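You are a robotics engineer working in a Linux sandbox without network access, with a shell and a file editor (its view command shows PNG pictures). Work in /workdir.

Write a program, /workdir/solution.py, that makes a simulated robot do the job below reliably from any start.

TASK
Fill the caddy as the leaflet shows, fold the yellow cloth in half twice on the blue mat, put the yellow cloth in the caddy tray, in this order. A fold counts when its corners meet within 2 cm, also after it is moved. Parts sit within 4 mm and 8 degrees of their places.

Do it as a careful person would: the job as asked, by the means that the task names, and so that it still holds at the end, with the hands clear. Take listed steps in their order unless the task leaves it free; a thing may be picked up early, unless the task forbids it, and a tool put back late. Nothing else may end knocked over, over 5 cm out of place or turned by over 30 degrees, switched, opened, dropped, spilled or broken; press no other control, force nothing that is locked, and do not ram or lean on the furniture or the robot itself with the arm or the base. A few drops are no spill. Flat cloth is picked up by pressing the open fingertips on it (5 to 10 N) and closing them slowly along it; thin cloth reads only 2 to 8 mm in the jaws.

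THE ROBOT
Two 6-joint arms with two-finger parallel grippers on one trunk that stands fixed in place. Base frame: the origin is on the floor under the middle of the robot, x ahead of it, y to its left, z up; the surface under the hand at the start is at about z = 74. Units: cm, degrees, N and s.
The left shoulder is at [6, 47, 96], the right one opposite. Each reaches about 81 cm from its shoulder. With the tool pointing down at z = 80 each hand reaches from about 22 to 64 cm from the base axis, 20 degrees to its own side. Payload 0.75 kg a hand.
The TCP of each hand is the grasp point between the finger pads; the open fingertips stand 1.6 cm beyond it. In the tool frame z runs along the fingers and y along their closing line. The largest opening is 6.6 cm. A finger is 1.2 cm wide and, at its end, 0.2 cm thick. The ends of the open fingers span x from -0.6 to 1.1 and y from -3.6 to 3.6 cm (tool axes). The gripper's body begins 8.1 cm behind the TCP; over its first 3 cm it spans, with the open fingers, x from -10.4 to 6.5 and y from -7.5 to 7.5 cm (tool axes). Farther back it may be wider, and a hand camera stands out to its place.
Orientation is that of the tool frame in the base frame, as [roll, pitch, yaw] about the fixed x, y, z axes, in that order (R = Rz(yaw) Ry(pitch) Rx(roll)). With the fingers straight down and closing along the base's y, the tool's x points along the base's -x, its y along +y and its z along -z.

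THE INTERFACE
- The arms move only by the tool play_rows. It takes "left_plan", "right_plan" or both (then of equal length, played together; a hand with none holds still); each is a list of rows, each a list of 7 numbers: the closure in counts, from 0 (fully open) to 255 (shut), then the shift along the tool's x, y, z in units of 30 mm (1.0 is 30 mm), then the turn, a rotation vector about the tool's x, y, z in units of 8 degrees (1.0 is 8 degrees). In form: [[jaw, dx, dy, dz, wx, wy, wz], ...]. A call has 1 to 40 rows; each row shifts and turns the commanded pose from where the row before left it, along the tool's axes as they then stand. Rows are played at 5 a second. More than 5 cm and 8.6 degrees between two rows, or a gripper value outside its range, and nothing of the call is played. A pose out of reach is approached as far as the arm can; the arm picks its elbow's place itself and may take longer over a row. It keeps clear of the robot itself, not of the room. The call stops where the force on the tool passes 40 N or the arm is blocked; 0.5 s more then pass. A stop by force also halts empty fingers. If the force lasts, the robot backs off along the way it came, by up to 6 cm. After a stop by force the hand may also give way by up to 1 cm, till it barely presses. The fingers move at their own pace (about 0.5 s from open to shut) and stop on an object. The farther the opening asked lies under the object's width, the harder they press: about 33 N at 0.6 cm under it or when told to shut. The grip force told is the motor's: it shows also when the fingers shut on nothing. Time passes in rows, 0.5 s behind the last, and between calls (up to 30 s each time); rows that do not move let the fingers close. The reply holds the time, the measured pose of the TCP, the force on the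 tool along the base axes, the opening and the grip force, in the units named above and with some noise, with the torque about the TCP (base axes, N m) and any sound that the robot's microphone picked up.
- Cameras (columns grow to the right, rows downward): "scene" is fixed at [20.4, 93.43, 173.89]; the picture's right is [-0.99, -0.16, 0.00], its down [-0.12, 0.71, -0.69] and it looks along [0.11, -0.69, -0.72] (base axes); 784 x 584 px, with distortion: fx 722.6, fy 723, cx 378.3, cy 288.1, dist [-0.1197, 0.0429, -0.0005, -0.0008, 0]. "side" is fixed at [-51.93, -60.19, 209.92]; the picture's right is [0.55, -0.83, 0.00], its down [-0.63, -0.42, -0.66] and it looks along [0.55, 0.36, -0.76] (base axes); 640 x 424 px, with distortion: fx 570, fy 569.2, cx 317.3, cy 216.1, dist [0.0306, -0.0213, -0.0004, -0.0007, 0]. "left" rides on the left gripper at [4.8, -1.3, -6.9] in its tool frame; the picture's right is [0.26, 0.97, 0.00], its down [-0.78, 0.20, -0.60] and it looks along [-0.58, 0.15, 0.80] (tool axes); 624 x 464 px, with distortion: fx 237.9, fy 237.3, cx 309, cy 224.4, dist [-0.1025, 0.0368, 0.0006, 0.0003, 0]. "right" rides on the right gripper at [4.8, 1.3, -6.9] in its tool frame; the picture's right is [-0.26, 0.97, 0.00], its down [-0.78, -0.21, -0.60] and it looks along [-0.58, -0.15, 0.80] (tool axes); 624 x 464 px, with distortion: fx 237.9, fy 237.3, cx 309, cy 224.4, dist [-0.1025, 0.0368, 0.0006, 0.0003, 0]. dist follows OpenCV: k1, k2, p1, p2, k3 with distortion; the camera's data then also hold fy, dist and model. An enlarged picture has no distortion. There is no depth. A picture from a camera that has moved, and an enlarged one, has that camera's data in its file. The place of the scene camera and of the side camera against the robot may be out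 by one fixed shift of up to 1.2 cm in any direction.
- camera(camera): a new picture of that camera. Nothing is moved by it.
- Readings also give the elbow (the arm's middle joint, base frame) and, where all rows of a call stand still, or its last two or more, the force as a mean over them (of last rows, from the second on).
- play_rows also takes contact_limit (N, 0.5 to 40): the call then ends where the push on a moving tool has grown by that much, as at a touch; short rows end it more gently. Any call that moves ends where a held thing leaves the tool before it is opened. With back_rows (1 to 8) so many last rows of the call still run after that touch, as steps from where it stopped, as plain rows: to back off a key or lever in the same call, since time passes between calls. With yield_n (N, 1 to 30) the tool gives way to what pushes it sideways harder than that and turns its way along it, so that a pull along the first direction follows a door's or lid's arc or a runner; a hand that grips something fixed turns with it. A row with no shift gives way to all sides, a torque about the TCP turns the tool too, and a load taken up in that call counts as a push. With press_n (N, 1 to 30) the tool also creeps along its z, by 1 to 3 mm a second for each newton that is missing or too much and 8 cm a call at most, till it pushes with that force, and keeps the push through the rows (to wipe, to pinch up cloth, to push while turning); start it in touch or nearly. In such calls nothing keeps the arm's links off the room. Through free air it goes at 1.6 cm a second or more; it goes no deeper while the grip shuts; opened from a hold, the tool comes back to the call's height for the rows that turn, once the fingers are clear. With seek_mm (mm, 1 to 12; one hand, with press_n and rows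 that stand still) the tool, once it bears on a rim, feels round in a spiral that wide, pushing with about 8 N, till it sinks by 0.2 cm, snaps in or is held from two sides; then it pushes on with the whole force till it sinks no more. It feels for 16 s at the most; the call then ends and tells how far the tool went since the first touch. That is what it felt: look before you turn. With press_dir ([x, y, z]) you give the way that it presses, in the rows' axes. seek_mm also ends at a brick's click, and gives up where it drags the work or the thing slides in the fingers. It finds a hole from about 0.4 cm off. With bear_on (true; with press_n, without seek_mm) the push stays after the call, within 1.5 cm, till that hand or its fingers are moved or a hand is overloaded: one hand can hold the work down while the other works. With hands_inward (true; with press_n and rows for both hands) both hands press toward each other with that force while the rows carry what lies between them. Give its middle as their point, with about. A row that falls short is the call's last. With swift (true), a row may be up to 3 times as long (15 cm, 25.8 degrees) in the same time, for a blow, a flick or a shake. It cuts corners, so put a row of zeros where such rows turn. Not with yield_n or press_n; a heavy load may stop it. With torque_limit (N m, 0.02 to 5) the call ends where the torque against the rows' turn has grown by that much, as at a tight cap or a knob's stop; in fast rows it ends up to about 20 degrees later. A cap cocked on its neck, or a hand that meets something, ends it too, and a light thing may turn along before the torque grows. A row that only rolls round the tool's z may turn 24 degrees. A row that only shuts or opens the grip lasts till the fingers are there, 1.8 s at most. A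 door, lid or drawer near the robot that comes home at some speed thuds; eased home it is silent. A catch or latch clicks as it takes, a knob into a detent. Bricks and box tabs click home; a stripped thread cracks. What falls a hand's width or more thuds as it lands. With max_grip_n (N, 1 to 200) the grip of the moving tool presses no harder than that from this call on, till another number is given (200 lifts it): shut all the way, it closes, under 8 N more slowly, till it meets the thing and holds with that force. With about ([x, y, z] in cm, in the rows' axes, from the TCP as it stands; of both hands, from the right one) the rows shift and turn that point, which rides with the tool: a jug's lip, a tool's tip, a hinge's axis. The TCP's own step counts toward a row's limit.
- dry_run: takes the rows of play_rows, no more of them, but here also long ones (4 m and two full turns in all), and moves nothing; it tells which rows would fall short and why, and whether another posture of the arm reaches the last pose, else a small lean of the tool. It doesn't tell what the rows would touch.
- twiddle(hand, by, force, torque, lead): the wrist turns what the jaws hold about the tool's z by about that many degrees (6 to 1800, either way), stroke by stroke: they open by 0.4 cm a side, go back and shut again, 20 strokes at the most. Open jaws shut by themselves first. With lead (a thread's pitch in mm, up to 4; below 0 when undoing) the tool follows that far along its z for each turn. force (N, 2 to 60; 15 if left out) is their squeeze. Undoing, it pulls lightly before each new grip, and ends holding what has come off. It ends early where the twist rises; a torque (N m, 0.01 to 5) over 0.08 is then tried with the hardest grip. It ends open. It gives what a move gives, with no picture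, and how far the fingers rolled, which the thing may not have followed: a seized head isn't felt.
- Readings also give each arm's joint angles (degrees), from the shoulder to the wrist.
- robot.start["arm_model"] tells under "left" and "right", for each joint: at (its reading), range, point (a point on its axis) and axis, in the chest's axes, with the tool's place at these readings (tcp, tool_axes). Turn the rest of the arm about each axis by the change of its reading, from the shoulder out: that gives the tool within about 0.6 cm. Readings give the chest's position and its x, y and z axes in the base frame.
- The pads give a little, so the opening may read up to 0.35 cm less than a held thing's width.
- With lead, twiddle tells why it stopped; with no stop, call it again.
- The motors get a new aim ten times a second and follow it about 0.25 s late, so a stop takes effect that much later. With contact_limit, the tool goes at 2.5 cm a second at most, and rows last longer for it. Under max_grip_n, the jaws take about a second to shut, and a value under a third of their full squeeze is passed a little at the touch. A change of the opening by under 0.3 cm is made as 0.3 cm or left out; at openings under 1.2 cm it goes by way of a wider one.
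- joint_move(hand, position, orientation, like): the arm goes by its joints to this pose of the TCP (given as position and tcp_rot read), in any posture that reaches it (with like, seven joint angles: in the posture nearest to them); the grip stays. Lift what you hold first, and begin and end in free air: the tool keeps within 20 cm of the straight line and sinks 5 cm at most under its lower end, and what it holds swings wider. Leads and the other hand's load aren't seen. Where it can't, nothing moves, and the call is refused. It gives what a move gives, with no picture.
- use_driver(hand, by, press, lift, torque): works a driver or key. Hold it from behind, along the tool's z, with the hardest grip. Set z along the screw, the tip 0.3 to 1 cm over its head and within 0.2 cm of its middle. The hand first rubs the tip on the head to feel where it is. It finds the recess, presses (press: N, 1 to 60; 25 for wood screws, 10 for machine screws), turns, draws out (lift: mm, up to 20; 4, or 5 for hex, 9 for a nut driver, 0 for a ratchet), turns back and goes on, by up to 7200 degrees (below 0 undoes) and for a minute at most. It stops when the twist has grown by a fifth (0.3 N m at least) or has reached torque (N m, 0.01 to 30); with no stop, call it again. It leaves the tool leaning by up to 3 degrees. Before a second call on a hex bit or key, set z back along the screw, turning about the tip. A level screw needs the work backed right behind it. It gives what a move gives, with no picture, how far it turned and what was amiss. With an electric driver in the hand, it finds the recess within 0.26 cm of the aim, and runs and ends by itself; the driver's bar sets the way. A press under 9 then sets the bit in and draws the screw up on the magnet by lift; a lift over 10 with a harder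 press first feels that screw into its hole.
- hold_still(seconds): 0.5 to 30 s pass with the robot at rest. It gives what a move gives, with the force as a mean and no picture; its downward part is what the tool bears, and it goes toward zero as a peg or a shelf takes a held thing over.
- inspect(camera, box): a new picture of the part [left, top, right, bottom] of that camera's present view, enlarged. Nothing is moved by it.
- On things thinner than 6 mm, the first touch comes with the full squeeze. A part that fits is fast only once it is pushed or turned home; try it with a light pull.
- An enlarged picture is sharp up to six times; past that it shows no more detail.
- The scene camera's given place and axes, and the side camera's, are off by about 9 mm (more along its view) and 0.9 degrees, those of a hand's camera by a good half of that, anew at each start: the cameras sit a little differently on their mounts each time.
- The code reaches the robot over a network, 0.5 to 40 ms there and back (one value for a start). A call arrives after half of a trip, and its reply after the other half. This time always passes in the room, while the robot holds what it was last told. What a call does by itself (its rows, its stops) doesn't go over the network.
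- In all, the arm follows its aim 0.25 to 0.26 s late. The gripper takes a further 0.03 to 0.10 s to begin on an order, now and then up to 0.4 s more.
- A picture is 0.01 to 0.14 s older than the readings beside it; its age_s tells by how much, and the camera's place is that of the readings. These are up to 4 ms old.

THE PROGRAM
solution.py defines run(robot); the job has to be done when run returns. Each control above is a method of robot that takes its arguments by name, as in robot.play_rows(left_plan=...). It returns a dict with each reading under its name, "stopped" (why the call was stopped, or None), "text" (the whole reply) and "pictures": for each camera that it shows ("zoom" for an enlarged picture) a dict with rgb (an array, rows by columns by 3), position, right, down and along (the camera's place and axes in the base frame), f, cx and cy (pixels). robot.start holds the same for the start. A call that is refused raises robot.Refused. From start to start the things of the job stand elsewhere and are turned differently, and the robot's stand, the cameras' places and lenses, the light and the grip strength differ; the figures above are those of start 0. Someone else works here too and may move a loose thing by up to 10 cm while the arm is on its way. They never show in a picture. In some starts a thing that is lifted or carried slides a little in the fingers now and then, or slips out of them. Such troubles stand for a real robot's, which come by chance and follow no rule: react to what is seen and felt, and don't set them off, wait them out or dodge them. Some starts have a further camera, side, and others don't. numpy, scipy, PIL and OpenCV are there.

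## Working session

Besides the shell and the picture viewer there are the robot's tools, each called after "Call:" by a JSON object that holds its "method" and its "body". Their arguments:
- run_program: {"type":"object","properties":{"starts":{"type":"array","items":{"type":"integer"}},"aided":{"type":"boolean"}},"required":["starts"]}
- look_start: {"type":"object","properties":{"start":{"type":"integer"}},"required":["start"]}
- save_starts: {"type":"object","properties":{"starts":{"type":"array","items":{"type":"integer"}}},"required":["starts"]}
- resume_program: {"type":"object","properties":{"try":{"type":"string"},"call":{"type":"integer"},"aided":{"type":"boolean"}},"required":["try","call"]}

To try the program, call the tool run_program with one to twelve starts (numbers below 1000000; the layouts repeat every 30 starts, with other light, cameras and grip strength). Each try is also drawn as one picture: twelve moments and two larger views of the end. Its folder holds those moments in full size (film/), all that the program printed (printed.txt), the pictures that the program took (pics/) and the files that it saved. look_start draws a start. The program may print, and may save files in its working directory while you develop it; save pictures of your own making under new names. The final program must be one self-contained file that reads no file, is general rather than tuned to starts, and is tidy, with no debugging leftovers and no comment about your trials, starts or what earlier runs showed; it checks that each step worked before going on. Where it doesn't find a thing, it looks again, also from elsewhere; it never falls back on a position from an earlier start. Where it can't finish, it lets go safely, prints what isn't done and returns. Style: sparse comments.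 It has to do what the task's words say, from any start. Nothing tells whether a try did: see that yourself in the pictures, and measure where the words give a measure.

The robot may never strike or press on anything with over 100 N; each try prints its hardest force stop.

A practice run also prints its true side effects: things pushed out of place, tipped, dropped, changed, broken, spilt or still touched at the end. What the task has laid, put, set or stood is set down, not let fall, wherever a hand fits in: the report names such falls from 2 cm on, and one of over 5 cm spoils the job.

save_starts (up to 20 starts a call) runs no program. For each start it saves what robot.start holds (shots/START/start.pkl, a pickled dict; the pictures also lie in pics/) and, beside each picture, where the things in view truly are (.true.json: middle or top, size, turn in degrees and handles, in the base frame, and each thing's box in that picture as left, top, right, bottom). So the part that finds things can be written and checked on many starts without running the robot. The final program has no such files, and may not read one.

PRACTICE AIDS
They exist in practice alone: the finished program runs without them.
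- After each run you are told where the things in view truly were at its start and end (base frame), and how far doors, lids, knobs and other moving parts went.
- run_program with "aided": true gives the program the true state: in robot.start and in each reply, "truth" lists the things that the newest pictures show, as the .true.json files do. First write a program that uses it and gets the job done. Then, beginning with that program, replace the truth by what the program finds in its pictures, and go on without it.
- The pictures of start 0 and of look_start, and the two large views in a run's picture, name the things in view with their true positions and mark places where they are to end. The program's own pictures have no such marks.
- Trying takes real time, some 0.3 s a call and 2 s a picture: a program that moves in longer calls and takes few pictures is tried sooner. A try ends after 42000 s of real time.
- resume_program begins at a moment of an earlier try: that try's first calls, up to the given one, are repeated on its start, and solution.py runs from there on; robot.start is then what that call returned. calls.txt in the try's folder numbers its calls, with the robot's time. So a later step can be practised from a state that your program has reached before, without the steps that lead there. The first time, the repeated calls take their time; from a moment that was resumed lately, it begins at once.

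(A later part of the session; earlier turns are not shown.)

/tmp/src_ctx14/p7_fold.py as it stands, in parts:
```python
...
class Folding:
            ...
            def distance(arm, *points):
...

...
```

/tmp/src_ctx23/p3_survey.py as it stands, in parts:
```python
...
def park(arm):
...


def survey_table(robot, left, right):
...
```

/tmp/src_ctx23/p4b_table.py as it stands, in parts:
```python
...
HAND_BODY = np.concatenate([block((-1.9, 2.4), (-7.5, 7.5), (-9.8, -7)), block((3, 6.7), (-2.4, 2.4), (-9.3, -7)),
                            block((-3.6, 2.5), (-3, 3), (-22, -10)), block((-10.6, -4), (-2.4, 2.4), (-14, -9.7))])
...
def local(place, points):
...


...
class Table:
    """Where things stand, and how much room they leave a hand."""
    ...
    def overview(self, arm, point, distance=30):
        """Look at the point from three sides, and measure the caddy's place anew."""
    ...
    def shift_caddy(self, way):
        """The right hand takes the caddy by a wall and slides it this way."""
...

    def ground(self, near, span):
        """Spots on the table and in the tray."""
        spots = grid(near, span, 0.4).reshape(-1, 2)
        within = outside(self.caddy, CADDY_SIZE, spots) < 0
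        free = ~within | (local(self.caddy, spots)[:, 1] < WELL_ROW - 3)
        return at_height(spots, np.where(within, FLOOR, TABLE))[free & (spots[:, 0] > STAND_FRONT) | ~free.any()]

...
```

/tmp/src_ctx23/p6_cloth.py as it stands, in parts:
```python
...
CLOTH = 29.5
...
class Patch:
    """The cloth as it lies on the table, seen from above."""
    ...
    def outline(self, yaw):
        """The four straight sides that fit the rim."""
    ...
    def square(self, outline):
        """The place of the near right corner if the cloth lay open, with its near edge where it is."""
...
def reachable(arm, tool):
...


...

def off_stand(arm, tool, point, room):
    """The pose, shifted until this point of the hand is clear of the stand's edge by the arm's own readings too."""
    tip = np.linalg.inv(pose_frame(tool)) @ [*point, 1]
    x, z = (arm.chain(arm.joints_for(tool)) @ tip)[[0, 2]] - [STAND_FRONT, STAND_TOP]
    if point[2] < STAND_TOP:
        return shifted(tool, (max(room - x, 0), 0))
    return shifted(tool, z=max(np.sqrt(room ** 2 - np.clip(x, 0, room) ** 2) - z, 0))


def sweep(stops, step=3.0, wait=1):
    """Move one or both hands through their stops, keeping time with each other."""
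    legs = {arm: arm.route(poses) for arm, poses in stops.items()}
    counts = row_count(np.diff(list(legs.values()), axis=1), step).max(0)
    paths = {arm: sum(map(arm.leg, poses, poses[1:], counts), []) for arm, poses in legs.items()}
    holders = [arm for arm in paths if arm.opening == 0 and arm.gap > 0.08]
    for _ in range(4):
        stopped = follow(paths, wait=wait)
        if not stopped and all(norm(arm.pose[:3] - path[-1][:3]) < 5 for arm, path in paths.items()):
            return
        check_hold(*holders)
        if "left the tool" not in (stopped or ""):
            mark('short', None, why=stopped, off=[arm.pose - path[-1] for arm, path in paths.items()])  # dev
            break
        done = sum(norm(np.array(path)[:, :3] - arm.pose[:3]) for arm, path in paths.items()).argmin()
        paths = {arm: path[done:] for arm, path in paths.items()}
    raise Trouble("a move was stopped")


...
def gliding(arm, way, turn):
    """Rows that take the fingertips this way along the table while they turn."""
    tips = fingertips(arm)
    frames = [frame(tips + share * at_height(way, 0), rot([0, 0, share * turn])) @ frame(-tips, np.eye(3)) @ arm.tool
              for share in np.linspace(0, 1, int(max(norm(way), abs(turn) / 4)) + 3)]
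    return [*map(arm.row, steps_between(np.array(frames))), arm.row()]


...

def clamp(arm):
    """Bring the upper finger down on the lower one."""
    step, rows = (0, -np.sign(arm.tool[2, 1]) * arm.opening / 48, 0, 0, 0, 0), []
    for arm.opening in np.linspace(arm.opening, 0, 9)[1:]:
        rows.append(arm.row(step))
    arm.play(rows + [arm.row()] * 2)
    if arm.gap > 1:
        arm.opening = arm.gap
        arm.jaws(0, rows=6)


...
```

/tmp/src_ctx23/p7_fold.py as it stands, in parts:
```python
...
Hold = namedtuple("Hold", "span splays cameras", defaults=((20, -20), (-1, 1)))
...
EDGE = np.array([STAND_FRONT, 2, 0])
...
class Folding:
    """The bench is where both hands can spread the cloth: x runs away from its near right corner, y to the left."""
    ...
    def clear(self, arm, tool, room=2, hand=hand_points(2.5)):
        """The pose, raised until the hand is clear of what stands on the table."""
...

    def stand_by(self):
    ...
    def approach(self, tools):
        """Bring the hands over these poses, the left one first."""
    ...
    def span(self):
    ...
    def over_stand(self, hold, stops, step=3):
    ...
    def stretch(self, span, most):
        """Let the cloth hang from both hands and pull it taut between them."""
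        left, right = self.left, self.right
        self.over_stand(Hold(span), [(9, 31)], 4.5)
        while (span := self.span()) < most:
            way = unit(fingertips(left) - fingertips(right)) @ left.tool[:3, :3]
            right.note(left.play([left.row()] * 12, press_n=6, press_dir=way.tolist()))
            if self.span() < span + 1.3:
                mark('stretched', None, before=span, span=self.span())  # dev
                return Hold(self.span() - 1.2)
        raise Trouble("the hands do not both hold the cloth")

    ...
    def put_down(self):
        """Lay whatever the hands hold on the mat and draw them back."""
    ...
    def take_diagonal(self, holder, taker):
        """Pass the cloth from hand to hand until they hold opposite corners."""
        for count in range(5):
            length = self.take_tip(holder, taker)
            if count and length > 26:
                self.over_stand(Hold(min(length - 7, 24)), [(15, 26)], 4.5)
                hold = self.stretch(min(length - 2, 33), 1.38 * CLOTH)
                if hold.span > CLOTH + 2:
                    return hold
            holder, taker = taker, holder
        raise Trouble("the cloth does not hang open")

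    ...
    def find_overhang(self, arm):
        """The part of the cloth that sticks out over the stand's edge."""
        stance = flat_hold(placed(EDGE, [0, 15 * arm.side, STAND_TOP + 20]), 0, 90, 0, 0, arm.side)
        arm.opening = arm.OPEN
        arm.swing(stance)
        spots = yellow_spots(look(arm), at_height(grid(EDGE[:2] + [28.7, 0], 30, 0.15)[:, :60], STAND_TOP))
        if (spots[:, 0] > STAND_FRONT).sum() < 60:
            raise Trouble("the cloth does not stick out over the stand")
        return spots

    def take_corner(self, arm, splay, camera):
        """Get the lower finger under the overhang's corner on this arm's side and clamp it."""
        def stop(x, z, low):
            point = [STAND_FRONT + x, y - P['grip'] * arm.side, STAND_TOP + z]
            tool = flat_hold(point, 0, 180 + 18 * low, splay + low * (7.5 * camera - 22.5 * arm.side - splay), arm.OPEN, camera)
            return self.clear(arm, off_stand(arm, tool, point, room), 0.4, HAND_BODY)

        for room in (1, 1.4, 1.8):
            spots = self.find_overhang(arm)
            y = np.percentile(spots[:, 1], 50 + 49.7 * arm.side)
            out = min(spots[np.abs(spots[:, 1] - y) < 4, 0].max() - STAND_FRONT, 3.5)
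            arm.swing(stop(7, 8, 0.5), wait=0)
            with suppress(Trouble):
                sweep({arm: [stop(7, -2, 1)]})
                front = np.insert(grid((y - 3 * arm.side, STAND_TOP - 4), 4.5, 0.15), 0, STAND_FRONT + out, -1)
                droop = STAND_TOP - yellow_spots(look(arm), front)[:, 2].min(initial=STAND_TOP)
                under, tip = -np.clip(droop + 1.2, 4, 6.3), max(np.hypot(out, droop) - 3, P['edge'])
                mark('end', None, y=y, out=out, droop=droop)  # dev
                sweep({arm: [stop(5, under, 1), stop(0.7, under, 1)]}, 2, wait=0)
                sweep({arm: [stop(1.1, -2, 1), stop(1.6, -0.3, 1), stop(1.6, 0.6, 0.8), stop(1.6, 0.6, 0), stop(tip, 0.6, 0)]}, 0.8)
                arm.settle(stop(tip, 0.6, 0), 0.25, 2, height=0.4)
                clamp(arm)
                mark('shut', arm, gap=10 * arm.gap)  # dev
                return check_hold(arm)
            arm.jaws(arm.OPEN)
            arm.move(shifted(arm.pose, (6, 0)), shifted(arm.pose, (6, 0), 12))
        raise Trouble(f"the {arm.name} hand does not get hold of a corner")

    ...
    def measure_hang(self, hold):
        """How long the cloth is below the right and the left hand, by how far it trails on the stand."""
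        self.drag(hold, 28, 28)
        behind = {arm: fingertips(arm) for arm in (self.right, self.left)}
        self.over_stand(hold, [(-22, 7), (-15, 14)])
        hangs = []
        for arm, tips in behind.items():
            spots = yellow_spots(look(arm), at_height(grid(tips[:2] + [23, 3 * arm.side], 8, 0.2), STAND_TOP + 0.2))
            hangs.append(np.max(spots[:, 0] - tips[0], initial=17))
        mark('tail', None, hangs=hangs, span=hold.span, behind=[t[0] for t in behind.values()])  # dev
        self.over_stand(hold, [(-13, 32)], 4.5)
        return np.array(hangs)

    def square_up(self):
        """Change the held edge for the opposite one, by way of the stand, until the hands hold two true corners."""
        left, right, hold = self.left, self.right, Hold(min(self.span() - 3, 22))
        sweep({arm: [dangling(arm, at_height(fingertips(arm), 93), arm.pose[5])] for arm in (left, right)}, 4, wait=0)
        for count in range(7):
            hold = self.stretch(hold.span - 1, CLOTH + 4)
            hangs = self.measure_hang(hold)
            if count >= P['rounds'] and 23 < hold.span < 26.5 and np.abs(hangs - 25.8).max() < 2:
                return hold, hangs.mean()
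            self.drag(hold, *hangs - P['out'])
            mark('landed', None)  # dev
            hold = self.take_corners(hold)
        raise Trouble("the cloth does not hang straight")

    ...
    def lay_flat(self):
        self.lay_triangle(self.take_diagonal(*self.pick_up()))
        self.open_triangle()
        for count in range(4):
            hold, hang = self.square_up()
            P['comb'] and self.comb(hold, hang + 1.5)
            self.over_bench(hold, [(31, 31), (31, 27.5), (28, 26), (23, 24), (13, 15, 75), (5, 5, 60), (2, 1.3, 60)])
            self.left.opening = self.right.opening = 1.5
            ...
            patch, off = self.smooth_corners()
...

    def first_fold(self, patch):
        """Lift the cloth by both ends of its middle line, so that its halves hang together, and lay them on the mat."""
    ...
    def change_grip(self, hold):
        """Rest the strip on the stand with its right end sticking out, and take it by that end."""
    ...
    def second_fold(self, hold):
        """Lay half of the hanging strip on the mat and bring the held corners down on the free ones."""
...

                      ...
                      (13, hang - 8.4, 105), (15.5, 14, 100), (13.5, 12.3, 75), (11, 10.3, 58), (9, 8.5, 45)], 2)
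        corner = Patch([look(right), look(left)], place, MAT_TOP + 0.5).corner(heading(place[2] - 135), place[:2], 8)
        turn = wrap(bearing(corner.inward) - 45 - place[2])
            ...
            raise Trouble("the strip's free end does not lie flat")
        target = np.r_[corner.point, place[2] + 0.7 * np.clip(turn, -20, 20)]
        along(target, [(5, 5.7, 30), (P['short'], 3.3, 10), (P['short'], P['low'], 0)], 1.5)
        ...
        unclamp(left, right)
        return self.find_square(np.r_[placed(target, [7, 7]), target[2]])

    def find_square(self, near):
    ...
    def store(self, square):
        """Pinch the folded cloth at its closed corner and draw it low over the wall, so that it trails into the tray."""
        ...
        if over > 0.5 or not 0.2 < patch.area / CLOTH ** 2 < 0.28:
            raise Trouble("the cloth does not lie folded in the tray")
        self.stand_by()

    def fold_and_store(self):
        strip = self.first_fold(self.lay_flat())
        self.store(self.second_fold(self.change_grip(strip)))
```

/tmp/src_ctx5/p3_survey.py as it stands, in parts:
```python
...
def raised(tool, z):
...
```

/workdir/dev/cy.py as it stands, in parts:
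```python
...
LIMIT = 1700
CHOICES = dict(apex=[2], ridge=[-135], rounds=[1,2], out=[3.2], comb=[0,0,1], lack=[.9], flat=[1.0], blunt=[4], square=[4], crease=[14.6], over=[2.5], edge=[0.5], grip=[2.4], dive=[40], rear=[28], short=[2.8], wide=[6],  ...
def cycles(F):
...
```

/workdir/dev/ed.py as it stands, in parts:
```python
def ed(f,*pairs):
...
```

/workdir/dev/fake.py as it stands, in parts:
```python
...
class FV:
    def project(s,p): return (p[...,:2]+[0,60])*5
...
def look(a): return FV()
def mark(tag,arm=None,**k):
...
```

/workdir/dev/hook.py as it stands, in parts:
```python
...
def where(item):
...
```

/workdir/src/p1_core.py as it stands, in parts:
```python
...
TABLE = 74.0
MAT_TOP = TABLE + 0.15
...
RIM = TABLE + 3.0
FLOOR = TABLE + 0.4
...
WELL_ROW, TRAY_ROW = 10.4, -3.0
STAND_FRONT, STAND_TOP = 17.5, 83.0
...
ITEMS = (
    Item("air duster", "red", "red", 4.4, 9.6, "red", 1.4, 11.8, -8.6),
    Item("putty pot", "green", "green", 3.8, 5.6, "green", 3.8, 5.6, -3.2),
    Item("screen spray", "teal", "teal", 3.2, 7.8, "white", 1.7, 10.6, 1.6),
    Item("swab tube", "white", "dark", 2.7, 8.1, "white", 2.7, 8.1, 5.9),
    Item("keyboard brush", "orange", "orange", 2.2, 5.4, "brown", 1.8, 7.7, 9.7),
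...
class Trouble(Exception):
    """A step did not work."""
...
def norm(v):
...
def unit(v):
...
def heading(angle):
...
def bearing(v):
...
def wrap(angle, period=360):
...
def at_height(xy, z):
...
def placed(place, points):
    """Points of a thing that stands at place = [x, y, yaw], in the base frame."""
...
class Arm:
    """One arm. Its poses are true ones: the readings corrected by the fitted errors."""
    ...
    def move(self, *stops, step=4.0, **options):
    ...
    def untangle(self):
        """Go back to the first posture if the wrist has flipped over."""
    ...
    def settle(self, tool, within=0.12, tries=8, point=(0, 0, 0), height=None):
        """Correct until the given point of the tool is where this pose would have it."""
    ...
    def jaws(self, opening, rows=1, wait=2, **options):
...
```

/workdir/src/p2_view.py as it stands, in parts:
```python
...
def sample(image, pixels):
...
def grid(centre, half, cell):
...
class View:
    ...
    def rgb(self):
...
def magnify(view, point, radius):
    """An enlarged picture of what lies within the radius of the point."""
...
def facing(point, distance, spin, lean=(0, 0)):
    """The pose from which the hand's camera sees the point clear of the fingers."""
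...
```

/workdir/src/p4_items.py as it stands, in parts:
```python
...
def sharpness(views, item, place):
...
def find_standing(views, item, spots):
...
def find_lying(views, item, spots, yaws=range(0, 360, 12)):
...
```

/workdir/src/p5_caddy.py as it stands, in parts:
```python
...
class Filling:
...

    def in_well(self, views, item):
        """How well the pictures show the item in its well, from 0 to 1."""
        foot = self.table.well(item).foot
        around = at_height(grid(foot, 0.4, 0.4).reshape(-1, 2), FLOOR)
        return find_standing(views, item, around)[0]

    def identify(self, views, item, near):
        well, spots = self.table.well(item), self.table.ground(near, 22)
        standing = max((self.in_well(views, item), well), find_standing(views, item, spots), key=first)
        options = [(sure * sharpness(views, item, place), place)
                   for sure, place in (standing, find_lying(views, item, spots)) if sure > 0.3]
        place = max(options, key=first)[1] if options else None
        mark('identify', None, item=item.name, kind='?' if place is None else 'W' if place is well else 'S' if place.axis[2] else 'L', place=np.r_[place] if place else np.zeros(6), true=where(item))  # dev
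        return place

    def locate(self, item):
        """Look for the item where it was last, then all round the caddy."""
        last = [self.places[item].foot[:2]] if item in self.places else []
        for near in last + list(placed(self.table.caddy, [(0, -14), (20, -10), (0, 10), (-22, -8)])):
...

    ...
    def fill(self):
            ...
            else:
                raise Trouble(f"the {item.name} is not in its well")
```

```bash
cd /workdir; python3 - <<'E'
import sys; sys.path.insert(0,'dev')
from ed import ed
ed('src/p5_caddy.py',('    def in_well','    def locate'),'''    def in_well(self, views, item):
        """An empty well looks black."""
        foot = self.table.well(item).foot
        light = np.median([sample(view.rgb.max(-1), view.project(at_height(grid(foot, 0.6, 0.3), RIM))) for view in views])
        return light > 45 and find_standing(views, item, at_height(grid(foot, 0.8, 0.4).reshape(-1, 2), FLOOR))[0] > 0.45

    def identify(self, views, item, near):
        well, spots = self.table.well(item), self.table.ground(near, 22)
        if norm(near - well.foot[:2]) < 15 and self.in_well(views, item):
            mark('identify', None, item=item.name, kind='W', place=np.r_[well], true=where(item))  # dev
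            return well
        options = [(sure * sharpness(views, item, place), place)
                   for sure, place in (find_standing(views, item, spots), find_lying(views, item, spots)) if sure > 0.3]
        place = max(options, key=first)[1] if options else None
        mark('identify', None, item=item.name, kind='?' if place is None else 'S' if place.axis[2] else 'L', place=np.r_[place] if place else np.zeros(6), true=where(item))  # dev
        return place

''',
'''                raise Trouble(f"the {item.name} is not in its well")
''','''                raise Trouble(f"the {item.name} is not in its well")

    def check(self):
        views = self.table.overview(self.right, placed(self.table.caddy, [0, WELL_ROW]))
        for item in ITEMS:
            if not self.in_well(views, item):
                raise Trouble(f"the {item.name} is no longer in its well")
''')
ed('src/p4b_table.py','''    def ground(self''','''    def return_caddy(self):
        for _ in range(3):
            way = self.caddy_home[:2] - self.caddy[:2]
            if norm(way) < 3.6:
                return
            self.shift_caddy(way - unit(way))
        raise Trouble("the caddy is not back in its place")

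    def ground(self''')
ed('src/p6_cloth.py',('def off_stand','def sweep'),'',
'int(max(norm(way), abs(turn) / 4)) + 3)]','min(int(max(norm(way), abs(turn) / 4)) + 3, 40))]')
ed('src/p7_fold.py',
'''pull it taut between them."""''','''pull it taut between them. Gives their distance."""''',
'press_n=6, press_dir=way','press_n=5, press_dir=way',
'return Hold(self.span() - 1.2)','return self.span()',
'''                hold = self.stretch(min(length - 2, 33), 1.38 * CLOTH)
                if hold.span > CLOTH + 2:
                    return hold
''','''                span = self.stretch(min(length - 2, 33), 1.6 * CLOTH)
                if span > CLOTH + 3.2:
                    return Hold(min(span - 1.2, 37))
''',
'placed(EDGE, [0, 15 * arm.side, STAND_TOP + 20])','placed(EDGE, [5, 15 * arm.side, STAND_TOP + 20])',
'''y - P['grip'] * arm.side, STAND_TOP + z]''','''y - inset * arm.side, STAND_TOP + z]''',
'self.clear(arm, off_stand(arm, tool, point, room), 0.4, HAND_BODY)','self.clear(arm, tool, 0.4, HAND_BODY)',
'for room in (1, 1.4, 1.8):','''for inset, gap in (P['grip'], 0.6), (P['grip'] + 0.5, 0.35), (P['grip'] + 1, 0.9):''',
'stop(0.7, under, 1)','stop(gap, under, 1)',
('''                sweep({arm: [stop(1.1, -2, 1)''','''                clamp(arm)'''),
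'''                sweep({arm: [stop(gap + 0.4, -2, 1), stop(1.6, -0.3, 1), stop(1.6, 0.6, 0.8), stop(1.6, 0.8, 0), stop(tip, 1, 0)]}, 0.8)
                arm.settle(stop(tip - 0.2, 1, 0), 0.25, 2, height=0.4)
                arm.move(stop(tip, 0.55, 0))
''',
'''        self.over_stand(hold, [(-13, 32)], 4.5)
        return np.array(hangs)''','''        self.over_stand(hold, [(-13, 32)], 4.5)
        return np.where(np.array(hangs) > 19, hangs, max(*hangs, 23))''',
'def square_up(self):','def square_up(self, rounds):',
'''            hold = self.stretch(hold.span - 1, CLOTH + 4)
''','''            span = self.stretch(hold.span - 1, CLOTH + 5)
            hold = Hold(min(0.95 * span, 26.5))
''',
'''count >= P['rounds'] and 23 < hold.span < 26.5 and np.abs(hangs - 25.8).max() < 2:''','''count >= rounds and 24 < span < CLOTH and np.abs(hangs - 26.2).max() < 2:''',
'self.square_up()','self.square_up(1 if count else 2)',
('''        corner = Patch([look(right), look(left)]''','''        target = np.r_[corner.point'''),
'''        patch = Patch([look(right), look(left)], place, MAT_TOP + 0.5)
        corners = [patch.corner(heading(place[2] - way), place[:2], 8) for way in (135, 155, 170)]
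        turns = wrap(bearing(np.array([corner.inward for corner in corners])) - 45 - place[2])
        corner, turn = min(zip(corners, turns), key=lambda option: option[0].blunt + abs(option[1]) / 10)
        mark('laid', None, corner=corner.point, off=local(place, corner.point), blunt=corner.blunt, turn=turn)  # dev
        if corner.blunt > P['blunt'] or abs(turn) > 30:
            raise Trouble("the strip's free end does not lie flat")
''',
'''        return self.find_square(np.r_[placed(target, [7, 7]), target[2]])
''','''        square = self.find_square(np.r_[placed(target, [7, 7]), target[2]])
        self.inspect_corners(square, MAT_TOP)
        return square

    def inspect_corners(self, square, ground):
        corner = placed(square, [-CLOTH / 4, -CLOTH / 4, ground + 0.5])
        stances = [facing(corner, 14, way, 40 * heading(way)) for way in square[2] + np.array([10, 45, 80])]
        arm = max(self.right, self.left, key=lambda arm: sum(map(arm.reaches, stances)))
        arm.opening = arm.OPEN
        self.approach({arm: self.clear(arm, reachable(arm, stances[0]))})
        for stance in stances:
            sweep({arm: [self.clear(arm, reachable(arm, stance))]}, wait=2)
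            view = magnify(look(arm), corner, 5)
            mark('close', None, hand=arm.name, corner=corner, yaw=square[2])  # dev
        arm.move(raised(arm.pose, TABLE + 15))
''',
'''            raise Trouble("the cloth does not lie folded in the tray")
        self.stand_by()
''','''            raise Trouble("the cloth does not lie folded in the tray")
        self.stand_by()
        self.inspect_corners(np.r_[outline.corners.mean(0), outline.yaw], FLOOR)
''',
('    def fold_and_store',''),'''    def fold_and_store(self):
        strip = self.first_fold(self.lay_flat())
        self.store(self.second_fold(self.change_grip(strip)))

    def finish(self, mishaps):
        """Start over until the cloth lies well folded in the tray."""
        for _ in range(14):
            try:
                return self.fold_and_store()
            except mishaps as trouble:
                print(f"Starting over with the cloth: {trouble}.")
            with suppress(*mishaps):
                self.put_down()
            for arm in (self.left, self.right):
                with suppress(*mishaps):
                    arm.untangle()
        raise Trouble("the cloth could not be folded well enough")
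''')
open('src/p9_run.py','w').write('''

# ---------------------------------------------------------------- the job

def run(robot):
    arms = Arm(robot, "left"), Arm(robot, "right")
    mishaps = Trouble, robot.Refused, ValueError, IndexError
    undone = ["filling the caddy", "folding the cloth and putting it in the tray"]
    try:
        table = Table(survey_table(robot, *arms))
        filling = Filling(table)
        filling.fill()
        undone.pop(0)
        Folding(table).finish(mishaps)
        undone = ["leaving the caddy filled and in its place"]
        filling.check()
        table.return_caddy()
        print("Done: the caddy is filled and the folded cloth lies in its tray.")
    except mishaps as trouble:
        print(f"Not done: {'; '.join(undone)} ({trouble}).")
    for arm in arms:
        with suppress(*mishaps):
            arm.jaws(arm.OPEN)
            park(arm)
''')
E
sed -i 's/comb=\[0,0,1\]/comb=[0]/; s/rounds=\[1,2\], //' dev/cy.py; dev/mk.sh dev/cy.py dev/y1.py; cat dev/fake.py | head -70; sed -n '/^CLEAR/,/^def park/p' src/p3_survey.py | tail -32
```

```text
# kinematic dry run of the folding on all layouts
exec(open('/workdir/dev/rc.py').read().split("if __name__")[0])
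TRUTH={}
V=len(sys.argv)==2
S=dict(poly=None,tag='',log={},F=None,place=[])
def put(a,t): a.joints=a.joints_for(t); a.reading=a.chain(a.joints)
def worst(k,v):
    d=S['log'].setdefault(S['tag'],{}); d[k]=min(d.get(k,99),v)
def follow(paths,wait=0,**o):
    F=S['F']; ends=[norm(np.subtract(*[backed(paths[a][-1] if k and a in paths else a.pose,-TIP)[:3] for a in (F.left,F.right)])) for k in (0,1)]
    for i in range(len(next(iter(paths.values())))):
        for a,p in paths.items():
            t=p[i]; j=a.joints_for(t); n=a.name[0].upper()
            worst(n+'far',60.7-a.stretch(t)); worst(n+'near',a.stretch(t)-20); worst(n+'lim',min(173-abs(j[3]),173-abs(j[5]),124-j[4])); worst(n+'up',69-j[1]); V and j[1]>70 and print(S['tag'],n,t.round(),j[1].round()); worst(n+'jump',60-np.abs(j-a.joints).max())
            worst(n+'room',F.table.room(a,t,hand_points(a.opening))+1.05); put(a,t)
        if F.left.opening==0==F.right.opening: worst('span',max(ends)+.5-norm(fingertips(F.left)-fingertips(F.right)))
        if norm(F.left.pose[:3]-F.right.pose[:3])<35 and (i%2==0): worst('hands',KDTree(hand_cloud(F.left,F.left.pose)).query(hand_cloud(F.right,F.right.pose)[120:])[0].min()-1)
def play(a,rows,**o): a.gap=.25 if a.opening==0 else a.opening; return {'stopped':None}
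Arm.play=play
def press(plans,force):
    for a in plans: play(a,[])
class FV:
    def project(s,p): return (p[...,:2]+[0,60])*5
    def mask(s,n):
        m=cv2.fillPoly(np.zeros((700,500),np.uint8),[np.int32(s.project(S['poly']))],1)>0
        return m if n=='yellow' else ~m
def look(a): return FV()
def mark(tag,arm=None,**k):
    if tag not in('pressed','pinched'): S['tag']=tag
    if tag=='hung2': rect(S['F'].quarter,14.75,14.75)
    if tag=='drawn': rect(np.r_[placed(S['F'].tray,[-7.3,-7.3]),S['F'].tray[2]],14.6,14.6)
    if tag=='lay1': S['ys']=-6,8.7
def rect(p,x,y): S['poly']=placed(p,[(0,0),(x,0),(x,y),(0,y)])
rb=reachable
def reachable(a,t):
    u=rb(a,t); worst(a.name[0].upper()+'dev',62-norm(u[3:5]-t[3:5])); worst(a.name[0].upper()+'short',.5-norm(backed(u,-TIP)[:2]-backed(t,-TIP)[:2])); return u
cl=Folding.clear
def clear(s,a,t,*k):
    u=cl(s,a,t,*k); worst(a.name[0].upper()+'high',2.1-u[2]+t[2]); return u
Folding.clear=clear
sl=Folding.slide
def slide(s,a,q,g):
    S['tag']='slide'; sl(s,a,q,g); rect(np.r_[placed(g,[-7.37,-7.37]),g[2]],14.75,14.75); S['place'].append('>%d,%d,%d(%d,%d)'%(*g,*local(s.table.caddy,g)))
Folding.slide=slide
def shift_caddy(s,w): s.move_caddy(s.caddy+[*w,0]); S['place'].append('shift%.1f'%norm(w))
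Table.shift_caddy=shift_caddy
def desc(F,p,s): return '%d,%d,%d/%.0f'%(*p,outside(F.table.mat,MAT_SIZE,placed(p,CORNERS*s/CLOTH)).max())
def yellow_spots(v,s): return at_height(np.array([(19.5,y) for y in np.linspace(*S['ys'],99)]),81)
def stretch(s,span,most): s.over_stand(Hold(span),[(9,31)]); return Hold(25.4 if most<35 else 36)
Folding.stretch=stretch
mh=Folding.measure_hang; Folding.measure_hang=lambda s,h: 0*mh(s,h)+26
exec([l for l in open('/workdir/dev/cy.py') if l.startswith('CHOICES')][0]); P.update({k:v[0] for k,v in CHOICES.items()}); import os; exec('P.update(%s)'%os.environ.get('PV','')); P.update(even=9,blunt=99,square=99)
if __name__=='__main__':
  for n in map(int,sys.argv[1:]) if len(sys.argv)>1 else range(30):
    S.update(log={},place=[],tag='flip',err=np.zeros(3)); F,L,R=layout(n); S['F']=F; why=''
    try:
        rect(F.bench,CLOTH,CLOTH); S['place']+=[desc(F,F.bench,CLOTH),desc(F,F.quarter,CREASE)]; S['ys']=-12.7,16.7
        p=F.find_cloth(F.at(11,14)[:2]); S['log']={}; F.take_hem(p.outline(F.yaw)); F.lay_triangle=F.take_diagonal=F.open_triangle=F.pick_up=lambda *a:()
        F.fold_and_store()
    except Trouble as e: why='!%s %s'%(S['tag'],e) if S['tag']!='stored' else ''
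    print(n,*S['place'],*['%s:%s%.1f'%(t,k,v) for t,d in S['log'].items() for k,v in d.items() if v<0],why,flush=True)
CLEAR = TABLE + 19


def within_reach(arm, tool):
    """The pose, drawn toward the shoulder or pushed from it as far as the arm needs."""
    options = (shifted(tool, way * size * arm.outward(tool)) for size in range(60) for way in (-1, 1))
    return next((option for option in options if arm.reaches(option, 57)), tool)


def travel(arm, tool):
    """Go there over the top of everything on the table."""
    arm.untangle()
    if arm.move(raised(arm.pose, CLEAR), raised(tool, CLEAR), tool, wait=1):
        raise Trouble(f"the {arm.name} arm was stopped on its way")


def park(arm):
```

```bash
cd /workdir; sed -i 's/return Hold(25.4 if most<35 else 36)/return 26.7 if most<36 else 38/; s/^def look(a): return FV()/def look(a): return FV()\ndef magnify(v,*a): return v/' dev/fake.py; sed -i "s/ if S\['tag'\]!='stored' else ''//" dev/fake.py; (python3 dev/fake.py $(seq 0 14) > /tmp/f1 2>&1 & python3 dev/fake.py $(seq 15 29) > /tmp/f2 2>&1; wait); cat /tmp/f1 /tmp/f2 | cut -c1-260
```

```text
0 31,3,-12/-2 34,5,-21/-2 >39,9,239(-25,-14) square:Rhigh-1.9 close:Rhigh-0.9 
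1 31,3,-3/1 34,5,-23/-2 >42,7,247(-26,-12) square:Lhigh-0.9 
2 27,4,-3/-2 27,9,-26/-2 >31,12,245(-25,-14) square:Lhigh-2.9 close:Lhigh-2.9 
3 31,4,-6/-1 32,7,-21/-2 >40,10,244(-26,-13) hung1:Rjump-10.0 lay1:Rjump-10.0 square:Lhigh-2.9 close:Lhigh-2.9 
4 shift9.0 27,12,-3/8 28,15,-5/4 >37,19,225(-26,-10) tail:Rdev-12.0 tail:Rshort-0.5 tail:Rhigh-0.9 square:Lhigh-2.9 close:Lhigh-2.9 
5 31,2,-3/1 35,4,-23/-2 >42,6,245(-26,-12) 
6 shift5.0 27,11,-3/4 27,13,-7/-2 >35,14,247(-26,-12) tail:Rhigh-0.9 down:Lnear-0.6 square:Lhigh-2.9 close:Lhigh-2.9 
7 27,3,0/-1 29,6,-27/-2 >35,6,262(-25,-14) square:Rhigh-2.9 close:Rhigh-2.9 
8 shift7.0 27,11,-6/8 28,15,-6/4 >38,21,207(-26,-10) tail:Rhigh-0.9 down:Lnear-0.3 square:Lhigh-2.9 close:Lhigh-2.9 
9 28,8,-9/-2 28,8,-12/-2 >35,14,241(-25,-14) square:Lhigh-2.9 close:Lhigh-2.9 
10 shift7.0 28,11,-9/7 29,14,-5/2 >41,19,213(-26,-10) square:Lhigh-2.9 close:Lhigh-2.9 
11 33,9,-9/3 38,8,-6/-2 >49,16,212(-26,-10) tail:Rdev-3.0 
12 31,7,-3/2 35,7,-10/-2 >46,13,222(-26,-9) 
13 27,0,0/1 27,4,-30/-3 >32,3,259(-25,-14) laid:Rhigh-1.9 square:Rhigh-2.9 close:Rhigh-3.9 
14 28,5,0/4 27,10,-25/-2 >30,10,260(-25,-14) hung1:Rjump-10.0 lay1:Rjump-10.0 square:Lhigh-2.9 close:Lhigh-2.9 
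15 28,4,0/-2 27,9,-26/-2 >33,11,254(-25,-14) square:Lhigh-2.9 close:Lhigh-2.9 
16 32,3,-9/-2 33,6,-21/-2 >40,10,242(-25,-14) square:Lhigh-1.9 close:Lhigh-1.9 
17 27,6,0/-0 28,9,-13/-2 >35,14,249(-26,-13) square:Lhigh-2.9 close:Lhigh-2.9 
18 28,7,0/-1 28,10,-14/-2 >35,15,246(-26,-13) square:Lhigh-2.9 close:Lhigh-2.9 
19 30,6,-6/3 35,4,-9/-2 >44,9,238(-26,-11) hung1:Rjump-10.0 lay1:Rjump-10.0 
20 30,-9,3/-2 30,-5,-34/-3 >37,-6,253(-25,-14) square:Rhigh-2.9 close:Rhigh-2.9 
21 shift3.0 27,12,-6/3 28,13,-5/-1 >35,18,236(-26,-12) tail:Rhigh-0.9 square:Lhigh-2.9 close:Lhigh-2.9 
22 30,7,-12/-2 32,6,-13/-2 >38,14,237(-25,-14) square:Lhigh-2.9 close:Lhigh-2.9 
23 27,-1,0/2 27,2,-32/-2 >31,2,259(-25,-14) laid:Rhigh-2.9 square:Rhigh-3.9 close:Rhigh-3.9 
24 28,6,0/-1 28,10,-12/-3 >30,15,250(-25,-14) square:Lhigh-2.9 close:Lhigh-2.9 
25 30,8,-12/-1 31,8,-8/-2 >41,15,225(-26,-12) square:Lhigh-2.9 close:Lhigh-2.9 
26 32,6,-12/-2 32,6,-15/-2 >40,13,236(-25,-14) square:Lhigh-2.9 close:Lhigh-2.9 
27 27,10,-3/2 28,10,-8/-2 >31,15,249(-26,-13) hung1:Rjump-10.0 lay1:Rjump-10.0 square:Lhigh-2.9 close:Lhigh-2.9 
28 shift7.0 33,9,-15/6 38,9,-11/3 >49,14,214(-26,-11) 
29 28,8,0/7 27,9,-13/-2 >30,12,258(-25,-12) square:Lhigh-2.9 close:Lhigh-2.9 
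```

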